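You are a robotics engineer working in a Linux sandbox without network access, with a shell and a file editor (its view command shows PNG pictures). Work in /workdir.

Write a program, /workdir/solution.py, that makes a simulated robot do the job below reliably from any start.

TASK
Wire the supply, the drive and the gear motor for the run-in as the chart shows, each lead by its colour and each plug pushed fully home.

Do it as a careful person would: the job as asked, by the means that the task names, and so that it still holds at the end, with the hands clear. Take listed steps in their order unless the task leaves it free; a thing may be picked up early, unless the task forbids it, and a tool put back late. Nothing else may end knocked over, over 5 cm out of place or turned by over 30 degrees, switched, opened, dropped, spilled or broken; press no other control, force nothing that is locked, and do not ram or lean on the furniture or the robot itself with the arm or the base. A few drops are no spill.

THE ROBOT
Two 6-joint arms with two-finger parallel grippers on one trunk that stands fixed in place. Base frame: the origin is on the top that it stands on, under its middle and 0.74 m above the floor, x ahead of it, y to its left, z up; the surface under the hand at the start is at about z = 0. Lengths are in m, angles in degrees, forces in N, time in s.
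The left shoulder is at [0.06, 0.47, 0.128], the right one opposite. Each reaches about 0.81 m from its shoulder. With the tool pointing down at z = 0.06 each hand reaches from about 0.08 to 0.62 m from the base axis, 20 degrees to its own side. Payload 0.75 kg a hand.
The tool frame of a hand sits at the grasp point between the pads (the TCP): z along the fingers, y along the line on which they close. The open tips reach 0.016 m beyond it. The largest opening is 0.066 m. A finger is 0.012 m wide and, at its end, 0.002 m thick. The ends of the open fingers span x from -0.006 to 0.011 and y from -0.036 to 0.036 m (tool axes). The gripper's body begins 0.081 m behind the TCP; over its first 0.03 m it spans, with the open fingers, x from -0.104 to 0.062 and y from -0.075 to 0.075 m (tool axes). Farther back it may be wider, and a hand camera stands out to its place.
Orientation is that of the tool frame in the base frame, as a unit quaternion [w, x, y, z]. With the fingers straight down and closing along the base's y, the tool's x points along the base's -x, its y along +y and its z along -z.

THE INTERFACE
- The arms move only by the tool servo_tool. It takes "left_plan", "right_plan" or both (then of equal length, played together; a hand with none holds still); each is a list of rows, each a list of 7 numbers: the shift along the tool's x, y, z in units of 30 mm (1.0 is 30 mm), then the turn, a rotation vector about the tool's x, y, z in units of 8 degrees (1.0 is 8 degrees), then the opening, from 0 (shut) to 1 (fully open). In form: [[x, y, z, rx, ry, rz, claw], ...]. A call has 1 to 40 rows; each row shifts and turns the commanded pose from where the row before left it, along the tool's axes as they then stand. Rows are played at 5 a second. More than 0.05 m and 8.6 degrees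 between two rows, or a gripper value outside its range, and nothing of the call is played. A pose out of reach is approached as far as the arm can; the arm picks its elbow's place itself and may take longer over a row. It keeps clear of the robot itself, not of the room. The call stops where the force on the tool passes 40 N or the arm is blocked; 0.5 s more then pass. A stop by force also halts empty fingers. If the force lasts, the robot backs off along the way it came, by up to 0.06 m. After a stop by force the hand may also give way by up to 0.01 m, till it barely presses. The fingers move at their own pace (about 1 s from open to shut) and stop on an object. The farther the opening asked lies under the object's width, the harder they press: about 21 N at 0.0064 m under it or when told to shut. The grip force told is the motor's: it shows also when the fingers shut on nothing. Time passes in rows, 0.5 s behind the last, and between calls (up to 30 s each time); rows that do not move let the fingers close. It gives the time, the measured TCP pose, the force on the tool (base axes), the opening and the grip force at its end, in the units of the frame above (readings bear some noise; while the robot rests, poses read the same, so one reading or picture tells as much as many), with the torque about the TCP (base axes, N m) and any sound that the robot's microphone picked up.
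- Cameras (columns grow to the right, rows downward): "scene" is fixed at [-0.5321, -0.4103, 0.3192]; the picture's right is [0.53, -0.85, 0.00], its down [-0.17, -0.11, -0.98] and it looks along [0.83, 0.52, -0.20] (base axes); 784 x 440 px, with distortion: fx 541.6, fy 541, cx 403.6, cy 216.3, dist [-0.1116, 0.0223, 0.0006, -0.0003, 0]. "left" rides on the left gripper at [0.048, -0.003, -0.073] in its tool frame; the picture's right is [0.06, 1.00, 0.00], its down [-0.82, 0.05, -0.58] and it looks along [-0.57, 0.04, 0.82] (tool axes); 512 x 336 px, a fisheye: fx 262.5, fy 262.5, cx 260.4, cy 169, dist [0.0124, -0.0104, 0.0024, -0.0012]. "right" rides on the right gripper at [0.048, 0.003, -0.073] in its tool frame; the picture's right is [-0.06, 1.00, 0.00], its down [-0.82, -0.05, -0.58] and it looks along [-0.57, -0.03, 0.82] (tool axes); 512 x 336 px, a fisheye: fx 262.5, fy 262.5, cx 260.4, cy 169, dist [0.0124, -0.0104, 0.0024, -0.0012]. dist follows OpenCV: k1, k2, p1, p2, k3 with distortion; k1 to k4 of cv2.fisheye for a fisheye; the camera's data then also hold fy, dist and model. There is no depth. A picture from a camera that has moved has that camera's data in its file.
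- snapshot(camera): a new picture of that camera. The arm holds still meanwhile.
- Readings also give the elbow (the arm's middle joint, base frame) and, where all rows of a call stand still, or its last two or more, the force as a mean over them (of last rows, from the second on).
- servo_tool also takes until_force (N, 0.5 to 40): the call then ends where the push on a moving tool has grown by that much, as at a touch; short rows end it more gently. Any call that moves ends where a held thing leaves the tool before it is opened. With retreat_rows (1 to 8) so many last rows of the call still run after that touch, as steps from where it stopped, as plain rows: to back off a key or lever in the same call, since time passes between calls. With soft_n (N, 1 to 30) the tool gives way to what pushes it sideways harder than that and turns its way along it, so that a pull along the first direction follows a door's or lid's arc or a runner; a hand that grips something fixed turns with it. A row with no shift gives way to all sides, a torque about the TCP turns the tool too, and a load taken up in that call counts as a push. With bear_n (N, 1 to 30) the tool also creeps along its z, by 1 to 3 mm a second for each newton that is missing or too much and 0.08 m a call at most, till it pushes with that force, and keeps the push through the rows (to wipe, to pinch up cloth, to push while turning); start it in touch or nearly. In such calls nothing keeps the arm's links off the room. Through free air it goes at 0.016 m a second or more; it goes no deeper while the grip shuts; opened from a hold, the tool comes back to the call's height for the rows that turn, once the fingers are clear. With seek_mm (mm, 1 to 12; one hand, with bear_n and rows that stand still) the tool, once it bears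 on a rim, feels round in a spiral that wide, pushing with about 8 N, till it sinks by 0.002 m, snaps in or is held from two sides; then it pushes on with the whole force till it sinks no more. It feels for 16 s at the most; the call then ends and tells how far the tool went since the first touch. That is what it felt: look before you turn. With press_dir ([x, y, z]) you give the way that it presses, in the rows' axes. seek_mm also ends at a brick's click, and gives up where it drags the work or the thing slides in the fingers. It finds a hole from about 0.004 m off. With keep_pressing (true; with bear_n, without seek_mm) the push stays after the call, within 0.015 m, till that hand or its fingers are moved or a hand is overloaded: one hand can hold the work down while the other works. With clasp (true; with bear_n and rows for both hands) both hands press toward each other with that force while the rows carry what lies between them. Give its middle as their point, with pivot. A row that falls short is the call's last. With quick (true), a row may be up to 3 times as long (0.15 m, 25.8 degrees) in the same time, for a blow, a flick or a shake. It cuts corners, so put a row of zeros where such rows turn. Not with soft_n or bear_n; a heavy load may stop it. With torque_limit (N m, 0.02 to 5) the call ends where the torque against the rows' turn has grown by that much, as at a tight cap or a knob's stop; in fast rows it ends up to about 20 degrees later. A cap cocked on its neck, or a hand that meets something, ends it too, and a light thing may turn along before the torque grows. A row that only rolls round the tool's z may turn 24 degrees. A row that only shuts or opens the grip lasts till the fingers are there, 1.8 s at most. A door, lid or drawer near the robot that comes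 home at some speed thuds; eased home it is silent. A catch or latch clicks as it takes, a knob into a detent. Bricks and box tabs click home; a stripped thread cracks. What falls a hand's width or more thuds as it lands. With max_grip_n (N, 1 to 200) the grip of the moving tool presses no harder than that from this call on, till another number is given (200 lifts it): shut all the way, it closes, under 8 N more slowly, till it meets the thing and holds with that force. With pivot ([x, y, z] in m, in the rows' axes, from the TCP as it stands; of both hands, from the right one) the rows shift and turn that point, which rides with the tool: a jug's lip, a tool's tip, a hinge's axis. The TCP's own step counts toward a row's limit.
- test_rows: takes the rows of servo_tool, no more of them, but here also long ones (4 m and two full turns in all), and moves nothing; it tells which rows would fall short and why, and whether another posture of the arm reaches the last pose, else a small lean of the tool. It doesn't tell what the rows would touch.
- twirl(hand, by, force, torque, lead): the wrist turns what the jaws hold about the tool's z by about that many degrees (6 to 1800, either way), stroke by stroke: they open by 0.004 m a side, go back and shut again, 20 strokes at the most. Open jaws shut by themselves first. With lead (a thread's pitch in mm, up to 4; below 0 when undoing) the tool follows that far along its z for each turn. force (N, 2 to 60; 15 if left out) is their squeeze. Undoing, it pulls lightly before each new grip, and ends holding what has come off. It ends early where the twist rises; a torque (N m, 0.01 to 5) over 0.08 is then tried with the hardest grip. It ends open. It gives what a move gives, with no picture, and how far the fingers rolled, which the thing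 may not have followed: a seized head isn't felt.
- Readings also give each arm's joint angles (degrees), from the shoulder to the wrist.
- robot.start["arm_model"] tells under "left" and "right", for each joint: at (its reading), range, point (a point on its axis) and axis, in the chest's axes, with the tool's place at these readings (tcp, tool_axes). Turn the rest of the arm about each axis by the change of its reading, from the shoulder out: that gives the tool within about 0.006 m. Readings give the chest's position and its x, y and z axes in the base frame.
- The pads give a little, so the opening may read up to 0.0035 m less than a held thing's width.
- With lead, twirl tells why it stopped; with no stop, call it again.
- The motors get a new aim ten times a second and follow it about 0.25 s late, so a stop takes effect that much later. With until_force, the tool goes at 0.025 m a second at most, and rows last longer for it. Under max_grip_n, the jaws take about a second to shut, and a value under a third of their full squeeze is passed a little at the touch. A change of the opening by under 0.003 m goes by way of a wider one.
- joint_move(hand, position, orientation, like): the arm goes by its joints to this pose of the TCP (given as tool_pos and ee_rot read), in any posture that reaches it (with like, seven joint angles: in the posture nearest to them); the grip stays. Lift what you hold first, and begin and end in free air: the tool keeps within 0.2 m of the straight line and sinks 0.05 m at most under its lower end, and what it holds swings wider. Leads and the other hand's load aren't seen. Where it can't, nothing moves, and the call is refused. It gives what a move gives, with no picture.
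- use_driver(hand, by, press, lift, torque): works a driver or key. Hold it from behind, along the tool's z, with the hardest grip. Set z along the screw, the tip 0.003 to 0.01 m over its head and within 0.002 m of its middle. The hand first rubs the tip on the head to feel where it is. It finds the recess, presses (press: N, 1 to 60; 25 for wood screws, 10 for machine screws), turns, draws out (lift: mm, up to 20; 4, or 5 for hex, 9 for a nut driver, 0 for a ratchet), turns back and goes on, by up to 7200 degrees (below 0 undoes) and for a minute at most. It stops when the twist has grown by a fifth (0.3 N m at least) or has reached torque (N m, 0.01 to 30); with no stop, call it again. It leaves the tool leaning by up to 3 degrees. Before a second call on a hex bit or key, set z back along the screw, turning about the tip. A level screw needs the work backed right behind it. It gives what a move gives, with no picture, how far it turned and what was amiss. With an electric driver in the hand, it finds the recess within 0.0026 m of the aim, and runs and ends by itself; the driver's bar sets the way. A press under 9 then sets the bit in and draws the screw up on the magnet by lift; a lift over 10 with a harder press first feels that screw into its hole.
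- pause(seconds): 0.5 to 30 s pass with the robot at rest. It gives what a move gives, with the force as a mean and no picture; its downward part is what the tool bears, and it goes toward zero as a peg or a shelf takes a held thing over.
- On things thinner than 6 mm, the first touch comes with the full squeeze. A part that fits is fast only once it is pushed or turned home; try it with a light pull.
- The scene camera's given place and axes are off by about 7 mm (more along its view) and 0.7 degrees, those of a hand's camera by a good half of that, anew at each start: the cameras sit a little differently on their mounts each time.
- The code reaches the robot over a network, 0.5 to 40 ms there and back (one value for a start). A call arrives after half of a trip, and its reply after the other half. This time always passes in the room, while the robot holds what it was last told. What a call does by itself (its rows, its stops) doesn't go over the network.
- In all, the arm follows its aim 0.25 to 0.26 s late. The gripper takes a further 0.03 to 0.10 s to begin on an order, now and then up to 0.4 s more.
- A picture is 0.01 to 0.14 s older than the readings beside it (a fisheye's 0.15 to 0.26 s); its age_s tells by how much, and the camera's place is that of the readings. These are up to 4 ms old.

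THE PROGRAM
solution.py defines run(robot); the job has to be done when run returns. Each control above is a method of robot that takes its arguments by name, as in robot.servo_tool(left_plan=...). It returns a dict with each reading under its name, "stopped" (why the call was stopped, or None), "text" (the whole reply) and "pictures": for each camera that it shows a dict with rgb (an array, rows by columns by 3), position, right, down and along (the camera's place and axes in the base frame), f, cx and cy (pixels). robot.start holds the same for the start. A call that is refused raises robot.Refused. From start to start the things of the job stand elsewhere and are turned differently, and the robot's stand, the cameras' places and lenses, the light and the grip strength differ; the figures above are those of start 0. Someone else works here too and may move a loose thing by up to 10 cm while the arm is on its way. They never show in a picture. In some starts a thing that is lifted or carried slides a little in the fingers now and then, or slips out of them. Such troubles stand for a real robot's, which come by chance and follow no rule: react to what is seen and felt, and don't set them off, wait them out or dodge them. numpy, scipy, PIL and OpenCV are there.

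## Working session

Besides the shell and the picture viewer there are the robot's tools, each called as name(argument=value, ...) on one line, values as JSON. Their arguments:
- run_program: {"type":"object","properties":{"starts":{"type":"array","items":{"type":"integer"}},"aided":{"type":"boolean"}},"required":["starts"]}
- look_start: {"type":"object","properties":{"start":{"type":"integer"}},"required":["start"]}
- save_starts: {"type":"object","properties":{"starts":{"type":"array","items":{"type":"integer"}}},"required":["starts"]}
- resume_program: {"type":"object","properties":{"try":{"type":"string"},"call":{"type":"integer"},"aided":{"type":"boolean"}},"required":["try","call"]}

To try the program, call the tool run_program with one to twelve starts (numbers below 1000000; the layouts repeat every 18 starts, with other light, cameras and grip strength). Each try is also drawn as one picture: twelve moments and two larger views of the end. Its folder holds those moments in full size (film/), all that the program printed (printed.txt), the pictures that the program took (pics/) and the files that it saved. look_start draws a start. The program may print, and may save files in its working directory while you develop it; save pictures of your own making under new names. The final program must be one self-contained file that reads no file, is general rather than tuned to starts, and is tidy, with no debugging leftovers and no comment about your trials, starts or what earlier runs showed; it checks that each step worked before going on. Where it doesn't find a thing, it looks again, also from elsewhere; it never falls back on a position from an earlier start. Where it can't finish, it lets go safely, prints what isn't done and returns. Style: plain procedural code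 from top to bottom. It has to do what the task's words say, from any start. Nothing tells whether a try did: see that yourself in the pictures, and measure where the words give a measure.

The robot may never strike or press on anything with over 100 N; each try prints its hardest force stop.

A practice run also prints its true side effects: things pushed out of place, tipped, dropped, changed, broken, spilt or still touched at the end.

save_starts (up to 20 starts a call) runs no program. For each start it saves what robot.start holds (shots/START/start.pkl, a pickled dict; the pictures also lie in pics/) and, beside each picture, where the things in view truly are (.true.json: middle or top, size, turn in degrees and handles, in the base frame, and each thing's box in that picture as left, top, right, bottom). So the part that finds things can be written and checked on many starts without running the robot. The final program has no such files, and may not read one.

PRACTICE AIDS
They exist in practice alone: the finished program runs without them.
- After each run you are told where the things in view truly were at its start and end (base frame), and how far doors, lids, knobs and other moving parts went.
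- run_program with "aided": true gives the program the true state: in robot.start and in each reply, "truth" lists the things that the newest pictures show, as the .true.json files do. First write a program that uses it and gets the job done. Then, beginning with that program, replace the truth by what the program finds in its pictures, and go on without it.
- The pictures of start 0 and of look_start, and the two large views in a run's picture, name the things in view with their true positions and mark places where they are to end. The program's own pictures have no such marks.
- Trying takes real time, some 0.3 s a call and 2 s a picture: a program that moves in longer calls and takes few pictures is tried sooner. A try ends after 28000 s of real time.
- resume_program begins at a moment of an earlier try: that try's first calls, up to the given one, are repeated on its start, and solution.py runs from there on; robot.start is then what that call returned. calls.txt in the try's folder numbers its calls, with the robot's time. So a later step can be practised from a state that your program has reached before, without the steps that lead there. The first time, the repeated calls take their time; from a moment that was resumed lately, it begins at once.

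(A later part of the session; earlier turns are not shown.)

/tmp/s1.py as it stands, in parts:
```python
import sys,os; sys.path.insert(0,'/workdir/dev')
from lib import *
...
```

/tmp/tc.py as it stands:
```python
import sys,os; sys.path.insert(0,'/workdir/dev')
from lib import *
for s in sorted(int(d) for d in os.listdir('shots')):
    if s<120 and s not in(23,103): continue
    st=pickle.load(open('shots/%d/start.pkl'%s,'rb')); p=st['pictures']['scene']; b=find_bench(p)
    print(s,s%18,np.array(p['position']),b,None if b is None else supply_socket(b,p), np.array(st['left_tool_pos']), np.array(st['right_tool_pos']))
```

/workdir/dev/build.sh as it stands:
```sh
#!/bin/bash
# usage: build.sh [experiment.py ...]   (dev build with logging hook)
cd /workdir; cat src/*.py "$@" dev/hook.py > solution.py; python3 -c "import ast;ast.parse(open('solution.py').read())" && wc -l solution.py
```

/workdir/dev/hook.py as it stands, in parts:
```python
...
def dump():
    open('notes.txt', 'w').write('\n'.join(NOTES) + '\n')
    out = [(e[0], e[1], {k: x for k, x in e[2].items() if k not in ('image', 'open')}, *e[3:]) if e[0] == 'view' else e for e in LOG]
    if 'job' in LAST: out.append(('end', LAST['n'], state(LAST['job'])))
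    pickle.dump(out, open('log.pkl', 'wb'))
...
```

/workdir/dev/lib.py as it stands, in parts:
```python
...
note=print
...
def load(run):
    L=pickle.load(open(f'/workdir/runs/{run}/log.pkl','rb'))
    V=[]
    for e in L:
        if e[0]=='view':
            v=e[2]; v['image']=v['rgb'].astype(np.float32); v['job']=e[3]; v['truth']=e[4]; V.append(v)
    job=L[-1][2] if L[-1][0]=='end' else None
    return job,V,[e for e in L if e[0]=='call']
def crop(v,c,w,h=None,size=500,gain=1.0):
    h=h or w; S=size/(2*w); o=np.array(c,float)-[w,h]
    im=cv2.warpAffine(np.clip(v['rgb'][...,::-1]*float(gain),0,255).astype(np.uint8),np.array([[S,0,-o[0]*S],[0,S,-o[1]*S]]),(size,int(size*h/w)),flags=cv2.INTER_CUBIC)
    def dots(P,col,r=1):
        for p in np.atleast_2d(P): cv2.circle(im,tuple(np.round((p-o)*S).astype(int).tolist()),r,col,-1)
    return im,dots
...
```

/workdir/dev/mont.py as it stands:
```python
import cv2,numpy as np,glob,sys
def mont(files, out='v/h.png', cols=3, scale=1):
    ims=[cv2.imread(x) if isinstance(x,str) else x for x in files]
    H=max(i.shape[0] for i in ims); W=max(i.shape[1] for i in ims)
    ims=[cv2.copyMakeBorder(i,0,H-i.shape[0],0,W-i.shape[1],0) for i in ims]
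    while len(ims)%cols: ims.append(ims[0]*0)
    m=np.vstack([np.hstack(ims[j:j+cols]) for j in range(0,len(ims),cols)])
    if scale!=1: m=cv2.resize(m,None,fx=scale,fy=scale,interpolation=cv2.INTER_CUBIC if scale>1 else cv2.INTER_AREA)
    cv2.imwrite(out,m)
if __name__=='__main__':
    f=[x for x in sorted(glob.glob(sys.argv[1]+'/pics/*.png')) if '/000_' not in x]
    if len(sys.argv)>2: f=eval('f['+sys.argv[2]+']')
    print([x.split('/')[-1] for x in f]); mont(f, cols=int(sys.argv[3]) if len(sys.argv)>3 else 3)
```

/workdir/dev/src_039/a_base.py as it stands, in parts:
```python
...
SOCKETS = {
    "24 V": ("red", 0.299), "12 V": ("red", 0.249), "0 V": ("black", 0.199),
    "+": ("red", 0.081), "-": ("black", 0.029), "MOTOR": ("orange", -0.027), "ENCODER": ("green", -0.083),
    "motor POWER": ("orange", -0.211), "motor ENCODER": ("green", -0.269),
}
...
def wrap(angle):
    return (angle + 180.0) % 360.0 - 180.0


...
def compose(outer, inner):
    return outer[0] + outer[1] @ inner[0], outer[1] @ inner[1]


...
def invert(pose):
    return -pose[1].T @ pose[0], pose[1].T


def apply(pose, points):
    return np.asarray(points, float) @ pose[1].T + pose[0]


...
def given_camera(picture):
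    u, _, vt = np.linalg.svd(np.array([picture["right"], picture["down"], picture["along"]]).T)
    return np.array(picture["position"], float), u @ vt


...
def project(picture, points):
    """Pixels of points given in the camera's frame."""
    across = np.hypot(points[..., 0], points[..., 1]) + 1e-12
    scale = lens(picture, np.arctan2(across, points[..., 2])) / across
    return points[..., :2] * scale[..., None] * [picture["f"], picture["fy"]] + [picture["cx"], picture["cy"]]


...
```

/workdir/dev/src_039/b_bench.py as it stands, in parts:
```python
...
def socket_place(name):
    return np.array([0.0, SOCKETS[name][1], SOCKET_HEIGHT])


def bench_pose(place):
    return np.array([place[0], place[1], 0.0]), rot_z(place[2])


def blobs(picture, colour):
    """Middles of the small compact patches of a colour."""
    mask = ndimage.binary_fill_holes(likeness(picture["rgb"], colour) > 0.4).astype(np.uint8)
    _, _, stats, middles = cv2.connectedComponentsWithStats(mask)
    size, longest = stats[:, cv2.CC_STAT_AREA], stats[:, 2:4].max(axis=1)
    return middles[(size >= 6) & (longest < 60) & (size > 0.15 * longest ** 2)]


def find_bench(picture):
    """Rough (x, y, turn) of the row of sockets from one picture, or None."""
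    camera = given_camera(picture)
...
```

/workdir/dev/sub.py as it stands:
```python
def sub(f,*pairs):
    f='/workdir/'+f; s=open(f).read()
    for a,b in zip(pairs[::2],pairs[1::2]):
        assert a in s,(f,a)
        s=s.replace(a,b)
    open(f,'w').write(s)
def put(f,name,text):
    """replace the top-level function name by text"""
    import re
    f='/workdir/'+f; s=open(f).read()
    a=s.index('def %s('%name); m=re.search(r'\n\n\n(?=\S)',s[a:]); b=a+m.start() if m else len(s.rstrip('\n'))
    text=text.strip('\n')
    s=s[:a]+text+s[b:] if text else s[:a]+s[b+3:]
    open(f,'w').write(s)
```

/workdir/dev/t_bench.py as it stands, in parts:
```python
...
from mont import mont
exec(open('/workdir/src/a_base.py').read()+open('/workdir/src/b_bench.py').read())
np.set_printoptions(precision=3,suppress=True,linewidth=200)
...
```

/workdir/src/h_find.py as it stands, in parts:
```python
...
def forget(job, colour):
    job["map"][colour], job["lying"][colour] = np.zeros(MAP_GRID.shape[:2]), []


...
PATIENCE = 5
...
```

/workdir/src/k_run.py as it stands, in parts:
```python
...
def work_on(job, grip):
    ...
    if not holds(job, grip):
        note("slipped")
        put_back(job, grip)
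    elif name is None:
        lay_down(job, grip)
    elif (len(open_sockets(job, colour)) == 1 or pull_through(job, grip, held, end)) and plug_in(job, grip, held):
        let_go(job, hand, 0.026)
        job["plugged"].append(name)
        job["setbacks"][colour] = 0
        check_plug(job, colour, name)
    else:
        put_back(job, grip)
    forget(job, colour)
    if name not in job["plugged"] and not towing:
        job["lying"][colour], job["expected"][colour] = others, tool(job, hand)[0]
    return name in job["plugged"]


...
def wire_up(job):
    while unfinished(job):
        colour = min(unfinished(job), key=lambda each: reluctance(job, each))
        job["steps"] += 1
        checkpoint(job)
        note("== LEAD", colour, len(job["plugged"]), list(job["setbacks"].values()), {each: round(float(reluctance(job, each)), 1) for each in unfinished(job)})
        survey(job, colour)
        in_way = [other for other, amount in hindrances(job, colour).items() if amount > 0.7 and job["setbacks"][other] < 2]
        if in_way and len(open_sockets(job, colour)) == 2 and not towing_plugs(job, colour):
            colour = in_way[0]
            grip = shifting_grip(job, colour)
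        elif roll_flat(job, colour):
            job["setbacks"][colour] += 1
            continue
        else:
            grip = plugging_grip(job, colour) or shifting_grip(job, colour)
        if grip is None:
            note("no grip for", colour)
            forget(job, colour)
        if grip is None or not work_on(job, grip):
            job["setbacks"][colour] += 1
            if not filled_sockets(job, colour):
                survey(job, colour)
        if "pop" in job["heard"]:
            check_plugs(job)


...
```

View /workdir/v/h.png

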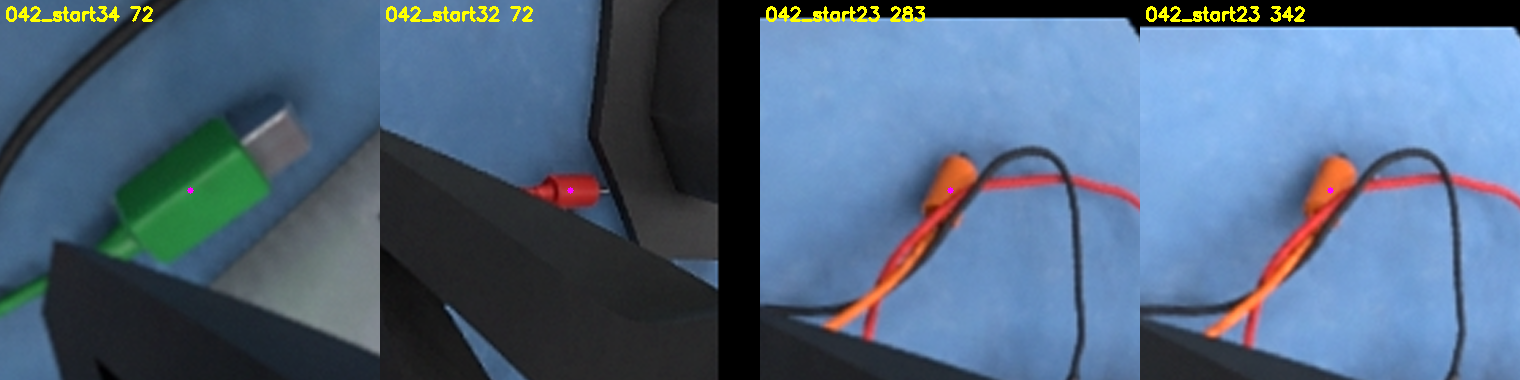

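```bash
cd /workdir; export OMP_NUM_THREADS=1; cat > /tmp/e.py <<'E'
import sys; sys.path.insert(0,'/workdir/dev')
from sub import *
sub('src/k_run.py','''            note("no grip for", colour)
            forget(job, colour)
''','''            note("no grip for", colour)
            job["setbacks"][colour] += 1
            forget(job, colour)
''','''        job["setbacks"][colour] = 0
''','''        job["setbacks"] = {each: min(count, PATIENCE) * (each != colour) for each, count in job["setbacks"].items()}
''')
E
python3 /tmp/e.py; ls keep/p29; python3 - <<'E'
import sys; sys.path.insert(0,'/workdir/dev')
from lib import *
ims=[cv2.resize(cv2.imread(f),(598,336)) if 'scene' in f else cv2.copyMakeBorder(cv2.imread(f),0,0,0,86,0) for f in sorted(glob.glob('keep/p29/*.png')) if '000' not in f]
mont(ims,cols=3)
E
cat /tmp/s1.py; cat keep/p29/029*.json | head -40
```

```text
000_left.json
000_left.png
000_right.json
000_right.png
000_scene.json
000_scene.png
007_scene.json
007_scene.png
014_scene.json
014_scene.png
015_left.json
015_left.png
016_right.json
016_right.png
029_left.json
029_left.png
030_right.json
030_right.png
import sys,os; sys.path.insert(0,'/workdir/dev')
from lib import *
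class R: pass
for s in (23,103,135,147,131,11,101,137,0,7):
    r=R(); r.start=pickle.load(open('shots/%d/start.pkl'%s,'rb')); job=new_job(r)
    assume_bench(job,np.array([0.417,0.008,180.]) if s%18==11 else np.array([0.235,-0.06 if s%18 else -0.01,0.]))
    out=[]
    for x,y,h,p,_ in TOUR:
        for hand in HANDS:
            goal = inverse(hand, (np.array([x, SIDE[hand] * y, TOUR_HEIGHT]), tool_axes(SIDE[hand] * h, p)))
            raised = raised_posture(hand, job[hand]["q"], TOUR_HEIGHT)
            path=joint_path(job[hand]["q"], raised) + joint_path(raised, goal)
            out.append('%d:%.0f/%.0f'%(len(path),1000*min(clearance(job,hand,q,FULL_OPENING) for q in path),1000*min(tool(job,hand,q)[0][2] for q in joint_path(raised, goal))))
            job[hand]['q']=goal
    print(s,out,goal)
{"position": [0.5523, 0.3593, 0.4353], "right": [0.5515, -0.8338, 0.0251], "down": [-0.8234, -0.5393, 0.1767], "along": [-0.1338, -0.1181, -0.9839], "f": 262.5, "cx": 260.4, "cy": 169.0, "fy": 262.5, "dist": [0.0124, -0.0104, 0.0024, -0.0012], "model": "fisheye", "age_s": 0.205}
```

View /workdir/v/h.png

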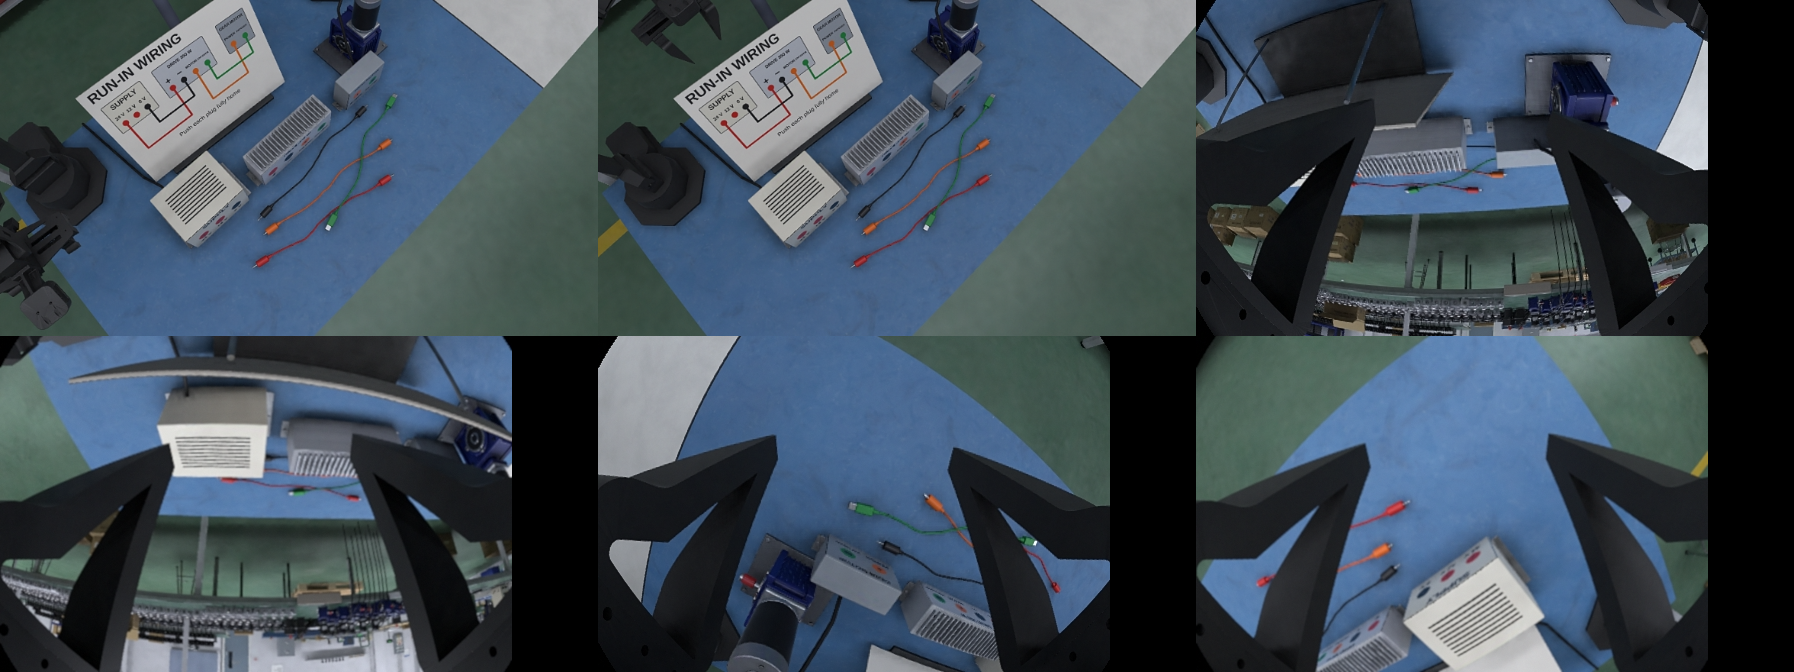

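```bash
cd /workdir; export OMP_NUM_THREADS=1; grep -n 'setbacks' src/k_run.py | cut -c1-170; grep -n "starts +=" src/h_find.py | cut -c1-80; cat > /tmp/r1.py <<'E'
import sys; sys.path.insert(0,'/workdir/dev')
from lib import *
def pic(f):
    p=json.load(open(f+'.json')); p['rgb']=cv2.imread(f+'.png')[...,::-1]; return p
B=bench_pose([0.417,0.008,180]); ims=[]
for f in ('007_scene','029_left','030_right'):
    p=pic('keep/p29/'+f); cam=given_camera(p); print(f,cam[0],{c:blobs(p,c).round().tolist() for c in ('red','orange','green')})
    px=project(p,apply(compose(invert(cam),B),np.array([socket_place(n) for n in SOCKETS]))); print(px.round().tolist())
    im,d=crop(p,np.clip(px,0,[p['rgb'].shape[1],p['rgb'].shape[0]-60]).mean(0) if 'scene' in f else [300,260] if 'left' in f else [210,260],170,130,size=640,gain=1.2); ims.append(im)
mont(ims,cols=3)
E
timeout 100 python3 /tmp/r1.py
```

```text
38:        job["setbacks"] = {each: min(count, PATIENCE) * (each != colour) for each, count in job["setbacks"].items()}
52:        job["setbacks"][colour] += 1
65:    return [colour for colour in COLOURS if open_sockets(job, colour) and job["setbacks"][colour] < MOST_SETBACKS and job["steps"] < MOST_STEPS]
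88:            + 0.7 * max(0, job["setbacks"][colour] - 1) - 5 * begun)
96:        note("== LEAD", colour, len(job["plugged"]), list(job["setbacks"].values()), {each: round(float(reluctance(job, each)), 1) for each in unfinished(job)})
98:        in_way = [other for other, amount in hindrances(job, colour).items() if amount > 0.7 and job["setbacks"][other] < 2]
103:            job["setbacks"][colour] += 1
109:            job["setbacks"][colour] += 1
112:            job["setbacks"][colour] += 1
117:        starts += [moved(plug, -0.008 * plug[1][:, 0]) for plug in starts if
007_scene [ 0.684 -0.216  1.013] {'red': [[2.0, 2.0], [179.0, 150.0], [400.0, 185.0], [454.0, 218.0], [446.0, 225.0], [439.0, 233.0], [406.0, 267.0], [386.0, 281.0], [291.0, 285.0], [374.0, 287.0]], 'orange': [[503.0, 189.0], [357.0, 298.0]], 'green': [[510.0, 136.0]]}
[[266.0, 308.0], [287.0, 289.0], [309.0, 270.0], [358.0, 225.0], [379.0, 206.0], [401.0, 187.0], [422.0, 167.0], [470.0, 125.0], [490.0, 106.0]]
029_left [0.552 0.359 0.435] {'red': [[281.0, 233.0], [151.0, 244.0], [457.0, 251.0]], 'orange': [[336.0, 167.0]], 'green': [[269.0, 174.0], [299.0, 183.0], [364.0, 192.0], [428.0, 204.0]]}
[[441.0, 324.0], [432.0, 320.0], [422.0, 316.0], [394.0, 302.0], [378.0, 295.0], [360.0, 285.0], [338.0, 274.0], [280.0, 242.0], [250.0, 224.0]]
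030_right [ 0.553 -0.358  0.434] {'red': [[198.0, 173.0], [277.0, 221.0], [159.0, 227.0], [251.0, 239.0], [68.0, 245.0]], 'orange': [[184.0, 215.0]], 'green': []}
[[277.0, 222.0], [251.0, 238.0], [226.0, 252.0], [174.0, 280.0], [155.0, 290.0], [137.0, 299.0], [121.0, 306.0], [91.0, 320.0], [81.0, 325.0]]
```

View /workdir/v/h.png

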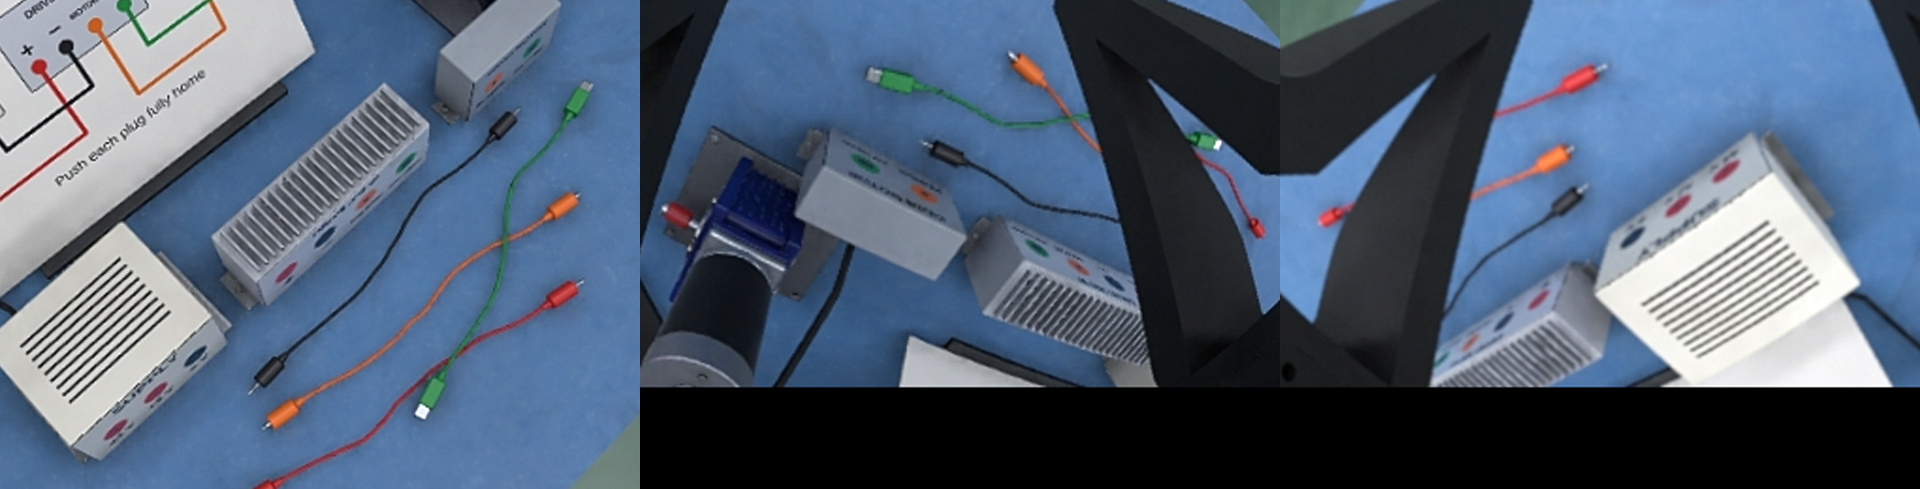

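```bash
cd /workdir; export OMP_NUM_THREADS=1; cat > /tmp/r2.py <<'E'
import sys,os; sys.path.insert(0,'/workdir/dev')
from lib import *
import lib
old=lib.blobs
def new(picture, colour):
    image = np.asarray(picture["rgb"], np.uint8)
    redness = cv2.cvtColor(image, cv2.COLOR_RGB2Lab)[..., 1]
    tint = (cv2.GaussianBlur(redness.astype(float), (3, 3), 0) - cv2.medianBlur(redness, 61)) * (-1 if colour == "green" else 1)
    mask = ndimage.binary_fill_holes(tint > np.maximum(TH, 0.4 * ndimage.maximum_filter(tint, 9))).astype(np.uint8)
    _, _, stats, middles = cv2.connectedComponentsWithStats(mask)
    size, longest = stats[:, cv2.CC_STAT_AREA], stats[:, 2:4].max(axis=1)
    return middles[(size >= 6) & (longest < 60) & (size > 0.15 * longest ** 2)]
TH=10
def pic(f):
    p=json.load(open(f+'.json')); p['rgb']=cv2.imread(f+'.png')[...,::-1].copy(); p.setdefault('model','pinhole'); return p
P=[(f[5:-4],pic(f[:-4])) for f in sorted(glob.glob('keep/p29/*.png'))]
for s in sorted(int(d) for d in os.listdir('shots')):
    st=pickle.load(open('shots/%d/start.pkl'%s,'rb')); P.append(('%d L%d'%(s,s%18),st['pictures']['scene']))
for n,p in P:
    lib.blobs=old; a=find_bench(p); lib.blobs=new; t=time.time(); b=find_bench(p); t=time.time()-t
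    if a is None or b is None or abs(a[:2]-b[:2]).max()>0.003 or abs(wrap(a[2]-b[2]))>0.5 or t>3: print(n,np.array(p['position']),a,b,round(t,1))
E
timeout 500 python3 /tmp/r2.py
```

```text
p29/000_left [0.277 0.143 0.328] None None 0.1
p29/000_right [ 0.287 -0.111  0.326] None None 0.0
p29/000_scene [ 0.684 -0.216  1.013] None [   0.409    0.011 -179.361] 0.2
p29/007_scene [ 0.684 -0.216  1.013] None [   0.409    0.011 -179.357] 0.1
p29/014_scene [ 0.684 -0.216  1.013] None [   0.41     0.011 -179.342] 0.1
p29/015_left [0.011 0.181 0.403] None None 0.1
p29/016_right [ 0.01  -0.18   0.401] None None 0.0
p29/029_left [0.552 0.359 0.435] None [   0.444    0.01  -176.595] 0.1
p29/030_right [ 0.553 -0.358  0.434] None [   0.403   -0.009 -175.415] 0.0
3 L3 [-0.064  0.007  1.011] [ 0.213 -0.057  0.072] [ 0.221 -0.055  0.068] 0.1
4 L4 [-0.134  0.411  0.834] [ 0.232 -0.029  0.373] [ 0.239 -0.034  0.398] 0.1
6 L6 [-0.105  0.256  0.998] [ 0.246  0.006 -0.161] [ 0.255 -0.001 -0.1  ] 0.1
7 L7 [-0.298  0.778  0.676] [ 0.242 -0.048  0.473] [ 0.248 -0.061  0.467] 0.1
9 L9 [-0.126  0.408  0.824] [ 0.232 -0.057 -0.353] [ 0.238 -0.065 -0.2  ] 0.2
11 L11 [ 0.756 -0.527  0.83 ] [   0.417    0.008 -180.025] [  0.412   0.019 180.057] 0.1
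23 L5 [-0.047  0.703  1.14 ] None None 0.1
101 L11 [ 0.837 -0.549  0.776] [  0.413   0.01  179.391] [  0.413   0.016 179.478] 0.1
103 L13 [-0.58  -1.477  1.506] None None 0.2
111 L3 [-0.444 -0.687  0.418] [ 0.211 -0.072 -0.235] [ 0.222 -0.064  0.238] 0.2
114 L6 [-0.22   0.493  0.828] [ 0.226  0.004 -0.794] [ 0.235 -0.005 -0.613] 0.2
115 L7 [-0.249  0.696  1.264] [ 0.247 -0.063  0.024] [ 0.248 -0.067 -0.012] 0.1
118 L10 [-0.222 -0.416  0.836] [ 0.238 -0.054 -0.656] [ 0.225 -0.057 -0.908] 0.2
131 L5 [-0.062  0.677  1.105] None None 0.1
135 L9 [-0.069  0.601  0.96 ] None [ 0.235 -0.058  0.204] 0.1
137 L11 [ 0.862 -0.434  0.857] [  0.412  -0.002 179.606] [  0.41    0.008 179.763] 0.1
139 L13 [-0.11   0.037  0.973] [ 0.228 -0.054 -0.291] [ 0.241 -0.055 -0.341] 0.2
147 L3 [-0.066 -0.297  0.965] None [ 0.23  -0.058  0.218] 0.2
156 L12 [-0.348  0.402  0.959] [ 0.233 -0.047 -0.066] [ 0.236 -0.057  0.125] 0.1
```

```bash
cd /workdir; export OMP_NUM_THREADS=1; python3 - <<'E'
import json,glob
t=json.load(open(glob.glob('shots/7/pics/*scene*.true.json')[0]))
print(str(t)[:1200])
E
```

```text
{'time_s': 0.0, 'things': [{'name': 'red lead', 'centre': [0.103, 0.012, 0.003], 'corners': [[0.109, 0.167, 0.008], [0.109, 0.167, 0.008], [0.09, -0.142, 0.008], [0.09, -0.142, 0.008]], 'top_z': 0.008, 'box': [421, 256, 511, 333]}, {'name': 'red plug', 'centre': [0.111, 0.192, 0.008], 'size': [0.015, 0.015, 0.054], 'yaw': -3.0, 'tilt': 90, 'foot_top_z': [0.0, 0.015], 'box': [402, 331, 422, 350]}, {'name': 'red plug', 'centre': [0.086, -0.166, 0.008], 'size': [0.015, 0.015, 0.054], 'yaw': 172.0, 'tilt': 90, 'foot_top_z': [0.0, 0.015], 'box': [509, 247, 524, 258]}, {'name': 'black lead', 'centre': [0.182, 0.021, 0.003], 'corners': [[0.164, 0.175, 0.008], [0.164, 0.175, 0.008], [0.201, -0.133, 0.008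], [0.201, -0.133, 0.008]], 'top_z': 0.008, 'box': [394, 241, 464, 323]}, {'name': 'black plug', 'centre': [0.161, 0.199, 0.008], 'size': [0.015, 0.015, 0.054], 'yaw': 7.0, 'tilt': 90, 'foot_top_z': [0.0, 0.015], 'box': [378, 322, 395, 341]}, {'name': 'black plug', 'centre': [0.204, -0.158, 0.008], 'size': [0.015, 0.015, 0.054], 'yaw': -173.0, 'tilt': 90, 'foot_top_z': [0.0, 0.015], 'box': [462, 231, 473, 243]}, {'name': 'orange lead', 'centre': [0.13, -0.093, 0.004], 'corners': [[0.129, 0.
```

```bash
cd /workdir; export OMP_NUM_THREADS=1; python3 - <<'E'
import json,glob
for s in (7,11):
  t=json.load(open(glob.glob('shots/%d/pics/*scene*.true.json'%s)[0]))
  for x in t['things']:
    if 'plug' not in x['name'] and 'lead' not in x['name']: print(x['name'],x['centre'],x.get('size'),x.get('yaw'))
E
sed -i '/^for n,p in P:/,$d' /tmp/r2.py; cat >> /tmp/r2.py <<'E'
E_={'old':[],'new':[]}
for n,p in P:
    if 'p29' in n: continue
    s=int(n.split()[0]); T=json.load(open(glob.glob('shots/%d/pics/*scene*.true.json'%s)[0]))['things']
    d=[x for x in T if x['name']=='drive']
    if not d: continue
    sg=-1 if s%18==11 else 1; true=np.array(d[0]['centre'][:2])-[sg*0.035,0]
    lib.blobs=old; a=find_bench(p); lib.blobs=new; b=find_bench(p)
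    if a is not None: E_['old'].append(a[:2]-true)
    if b is not None: E_['new'].append(b[:2]-true)
    if a is not None and b is not None and abs(a[:2]-b[:2]).max()>0.003: print(n,(1000*(a[:2]-true)).round(),(1000*(b[:2]-true)).round())
for k,e in E_.items(): e=np.array(e)*1000; print(k,len(e),e.mean(0),e.std(0),abs(e).max(0))
E
timeout 500 python3 /tmp/r2.py
```

```text
wiring chart [0.522, -0.16, 0.142] [0.42, 0.165, 0.284] -89.0
wiring chart [0.165, -0.08, 0.142] [0.42, 0.165, 0.284] 87.0/tmp/r2.py:30: RuntimeWarning: Mean of empty slice.
  for k,e in E_.items(): e=np.array(e)*1000; print(k,len(e),e.mean(0),e.std(0),abs(e).max(0))
numpy/_core/_methods.py:144: RuntimeWarning: invalid value encountered in scalar divide
  ret = ret.dtype.type(ret / rcount)
numpy/_core/_methods.py:222: RuntimeWarning: Degrees of freedom <= 0 for slice
  ret = _var(a, axis=axis, dtype=dtype, out=out, ddof=ddof,
numpy/_core/_methods.py:180: RuntimeWarning: invalid value encountered in divide
  arrmean = um.true_divide(arrmean, div, out=arrmean,
numpy/_core/_methods.py:214: RuntimeWarning: invalid value encountered in scalar divide
  ret = ret.dtype.type(ret / rcount)
Traceback (most recent call last):
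  File "/tmp/r2.py", line 30, in <module>
    for k,e in E_.items(): e=np.array(e)*1000; print(k,len(e),e.mean(0),e.std(0),abs(e).max(0))
                                                                                 ~~~~~~~~~~^^^
ValueError: zero-size array to reduction operation maximum which has no identity
```

```bash
cd /workdir; export OMP_NUM_THREADS=1; sed -i '/^E_=/,$d' /tmp/r2.py; cat >> /tmp/r2.py <<'E'
TR={}
for d in sorted(glob.glob('runs/0[2-4]*_start*')):
    c=glob.glob(d+'/check*.pkl')
    if c: TR[int(d.split('start')[1])%18]=c[0]
TR={k:pickle.load(open(f,'rb'))['bench'] for k,f in TR.items()}; pickle.dump(TR,open('dev/benches.pkl','wb'))
E_={'old':[],'new':[]}
for n,p in P:
    if 'p29' in n: continue
    s=int(n.split()[0])
    if s%18 not in TR: continue
    true=TR[s%18][:2]
    lib.blobs=old; a=find_bench(p); lib.blobs=new; b=find_bench(p)
    if a is not None: E_['old'].append(a[:2]-true)
    if b is not None: E_['new'].append(b[:2]-true)
    if a is not None and b is not None and abs(a[:2]-b[:2]).max()>0.003: print(n,(1000*(a[:2]-true)).round(),(1000*(b[:2]-true)).round())
for k,e in E_.items(): e=np.array(e)*1000; print(k,len(e),e.mean(0),e.std(0),abs(e).max(0))
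E
timeout 500 python3 /tmp/r2.py
```

```text
3 L3 [-16.   6.] [-8.  9.]
4 L4 [-3. 32.] [ 3. 26.]
6 L6 [ 8. 14.] [18.  7.]
7 L7 [11. 12.] [17. -1.]
9 L9 [-2.  1.] [ 5. -6.]
11 L11 [4. 6.] [-2. 17.]
101 L11 [-0.  8.] [-0. 14.]
111 L3 [-17.  -9.] [-7. -1.]
114 L6 [-11.  11.] [-3.  2.]
115 L7 [15. -3.] [17. -7.]
118 L10 [3. 7.] [-10.   4.]
137 L11 [-1. -4.] [-3.  6.]
139 L13 [-4.  5.] [9. 4.]
156 L12 [-2. 10.] [ 1. -0.]
old 73 [-0.304  0.942] [9.783 8.536] [22.168 31.634]
new 75 [0.323 0.688] [9.612 8.072] [22.002 26.248]
```

```bash
cd /workdir; export OMP_NUM_THREADS=1; sed '/^TR={}/,$d' /tmp/r2.py > /tmp/r3.py; cat >> /tmp/r3.py <<'E'
TR=pickle.load(open('dev/benches.pkl','rb')); cnt=[0,0,0]
for n,p in P:
    lib.blobs=new; b=find_bench(p)
    if b is None or 'p29' in n: continue
    im=np.ascontiguousarray(p['rgb']).copy()
    px=project(p,apply(compose(invert(given_camera(p)),bench_pose(b)),np.array([socket_place(k) for k in SOCKETS])))
    r=int(0.024*p['f']/np.linalg.norm(np.array(p['position'])-[b[0],b[1],0]))+2
    for c in px: cv2.circle(im,tuple(c.round().astype(int).tolist()),r,(150,150,150),-1)
    q=dict(p,rgb=im); lib.blobs=old; a=find_bench(q); lib.blobs=new; c=find_bench(q); cnt[0]+=1; cnt[1]+=a is not None; cnt[2]+=c is not None
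    if a is not None or c is not None: print(n,b,a,c)
print(cnt)
for s in (23,103,135):
    for f in sorted(glob.glob('runs/042_start%d/pics/*.png'%s))[:8]:
        p=pic(f[:-4]); lib.blobs=old; a=find_bench(p); lib.blobs=new; print(f,a,find_bench(p),TR[s%18])
E
timeout 500 python3 /tmp/r3.py
```

```text
0 L0 [ 0.222 -0.017 -0.387] [ 0.228 -0.012  0.029] [ 0.228 -0.012  0.028]
146 L2 [ 0.233 -0.048  0.319] [ 0.235 -0.042  0.391] [ 0.235 -0.042  0.296]
155 L11 [  0.396   0.014 180.262] [  0.397   0.006 180.075] [  0.397   0.007 180.124]
[75, 3, 3]
runs/042_start23/pics/000_left.png None None [ 0.235 -0.057  0.103]
runs/042_start23/pics/000_right.png None None [ 0.235 -0.057  0.103]
runs/042_start23/pics/000_scene.png None None [ 0.235 -0.057  0.103]
runs/042_start23/pics/006_scene.png None [ 0.233 -0.047  0.482] [ 0.235 -0.057  0.103]
runs/042_start23/pics/013_scene.png None [ 0.233 -0.047  0.551] [ 0.235 -0.057  0.103]
runs/042_start23/pics/014_left.png [ 0.225 -0.06  -0.533] [ 0.226 -0.059 -0.716] [ 0.235 -0.057  0.103]
runs/042_start23/pics/018_left.png None None [ 0.235 -0.057  0.103]
runs/042_start23/pics/021_left.png [ 0.232 -0.055  0.288] [ 0.232 -0.055  0.285] [ 0.235 -0.057  0.103]
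runs/042_start103/pics/000_left.png None None [ 0.232 -0.059 -0.135]
runs/042_start103/pics/000_right.png None None [ 0.232 -0.059 -0.135]
runs/042_start103/pics/000_scene.png None None [ 0.232 -0.059 -0.135]
runs/042_start103/pics/006_scene.png None None [ 0.232 -0.059 -0.135]
runs/042_start103/pics/013_scene.png None None [ 0.232 -0.059 -0.135]
runs/042_start103/pics/014_left.png [ 0.229 -0.06   0.888] [ 0.23  -0.059  0.745] [ 0.232 -0.059 -0.135]
runs/042_start103/pics/018_left.png None None [ 0.232 -0.059 -0.135]
runs/042_start103/pics/021_left.png None None [ 0.232 -0.059 -0.135]
runs/042_start135/pics/000_left.png None None [ 0.233 -0.059  0.22 ]
runs/042_start135/pics/000_right.png None None [ 0.233 -0.059  0.22 ]
runs/042_start135/pics/000_scene.png None [ 0.235 -0.058  0.204] [ 0.233 -0.059  0.22 ]
runs/042_start135/pics/007_scene.png None [ 0.235 -0.061  0.196] [ 0.233 -0.059  0.22 ]
runs/042_start135/pics/014_scene.png None [ 0.234 -0.056  0.214] [ 0.233 -0.059  0.22 ]
runs/042_start135/pics/015_left.png [ 0.21  -0.083  0.404] [ 0.219 -0.065 -0.899] [ 0.233 -0.059  0.22 ]
runs/042_start135/pics/019_left.png None None [ 0.233 -0.059  0.22 ]
runs/042_start135/pics/022_left.png None [ 0.231 -0.061  0.983] [ 0.233 -0.059  0.22 ]
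```

```bash
cd /workdir; export OMP_NUM_THREADS=1; cat > /tmp/e.py <<'E'
import sys; sys.path.insert(0,'/workdir/dev')
from sub import *
put('src/b_bench.py','blobs','''
def blobs(picture, colour):
    """Middles of the small compact patches that are greener, or else redder, than their surroundings."""
    redness = cv2.cvtColor(np.ascontiguousarray(picture["rgb"], np.uint8), cv2.COLOR_RGB2Lab)[..., 1]
    tint = (cv2.GaussianBlur(redness.astype(float), (3, 3), 0) - cv2.medianBlur(redness, 61)) * (-1 if colour == "green" else 1)
    mask = ndimage.binary_fill_holes(tint > np.maximum(10, 0.4 * ndimage.maximum_filter(tint, 9))).astype(np.uint8)
    _, _, stats, middles = cv2.connectedComponentsWithStats(mask)
    size, longest = stats[:, cv2.CC_STAT_AREA], stats[:, 2:4].max(axis=1)
    return middles[(size >= 6) & (longest < 60) & (size > 0.15 * longest ** 2)]
''')
E
python3 /tmp/e.py; timeout 300 python3 /tmp/tc.py | cut -c1-75 | awk '{print}' | grep -c "24 V"; timeout 300 python3 /tmp/tc.py | grep -v "24 V" | cut -c1-90; dev/build.sh; cp -r src dev/src_043
```

```text
32
23 5 [-0.047  0.703  1.14 ] None None [0.29  0.02  0.252] [ 0.348 -0.371  0.301]
103 13 [-0.58  -1.477  1.506] None None [0.289 0.026 0.253] [ 0.354 -0.329  0.281]
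126 0 [-0.23  -0.468  0.734] [ 0.233 -0.008 -0.286] None [0.317 0.16  0.255] [ 0.33  -0.12
131 5 [-0.062  0.677  1.105] None None [0.289 0.023 0.252] [ 0.355 -0.274  0.255]
142 16 [-0.462  0.694  0.985] [ 0.247 -0.051  0.459] None [0.29  0.019 0.254] [ 0.312 -0.2
145 1 [-0.293 -0.353  0.848] [ 0.247 -0.062 -0.578] None [0.289 0.028 0.252] [ 0.405 -0.34
146 2 [-0.4   -0.417  0.682] [ 0.233 -0.048  0.319] None [0.29  0.016 0.25 ] [ 0.309 -0.28
147 3 [-0.066 -0.297  0.965] [ 0.23  -0.058  0.218] None [0.35  0.056 0.253] [ 0.304 -0.28
153 9 [-0.259  0.491  0.676] [ 0.24  -0.059 -0.662] None [0.29  0.017 0.253] [ 0.327 -0.26
2191 solution.py
```

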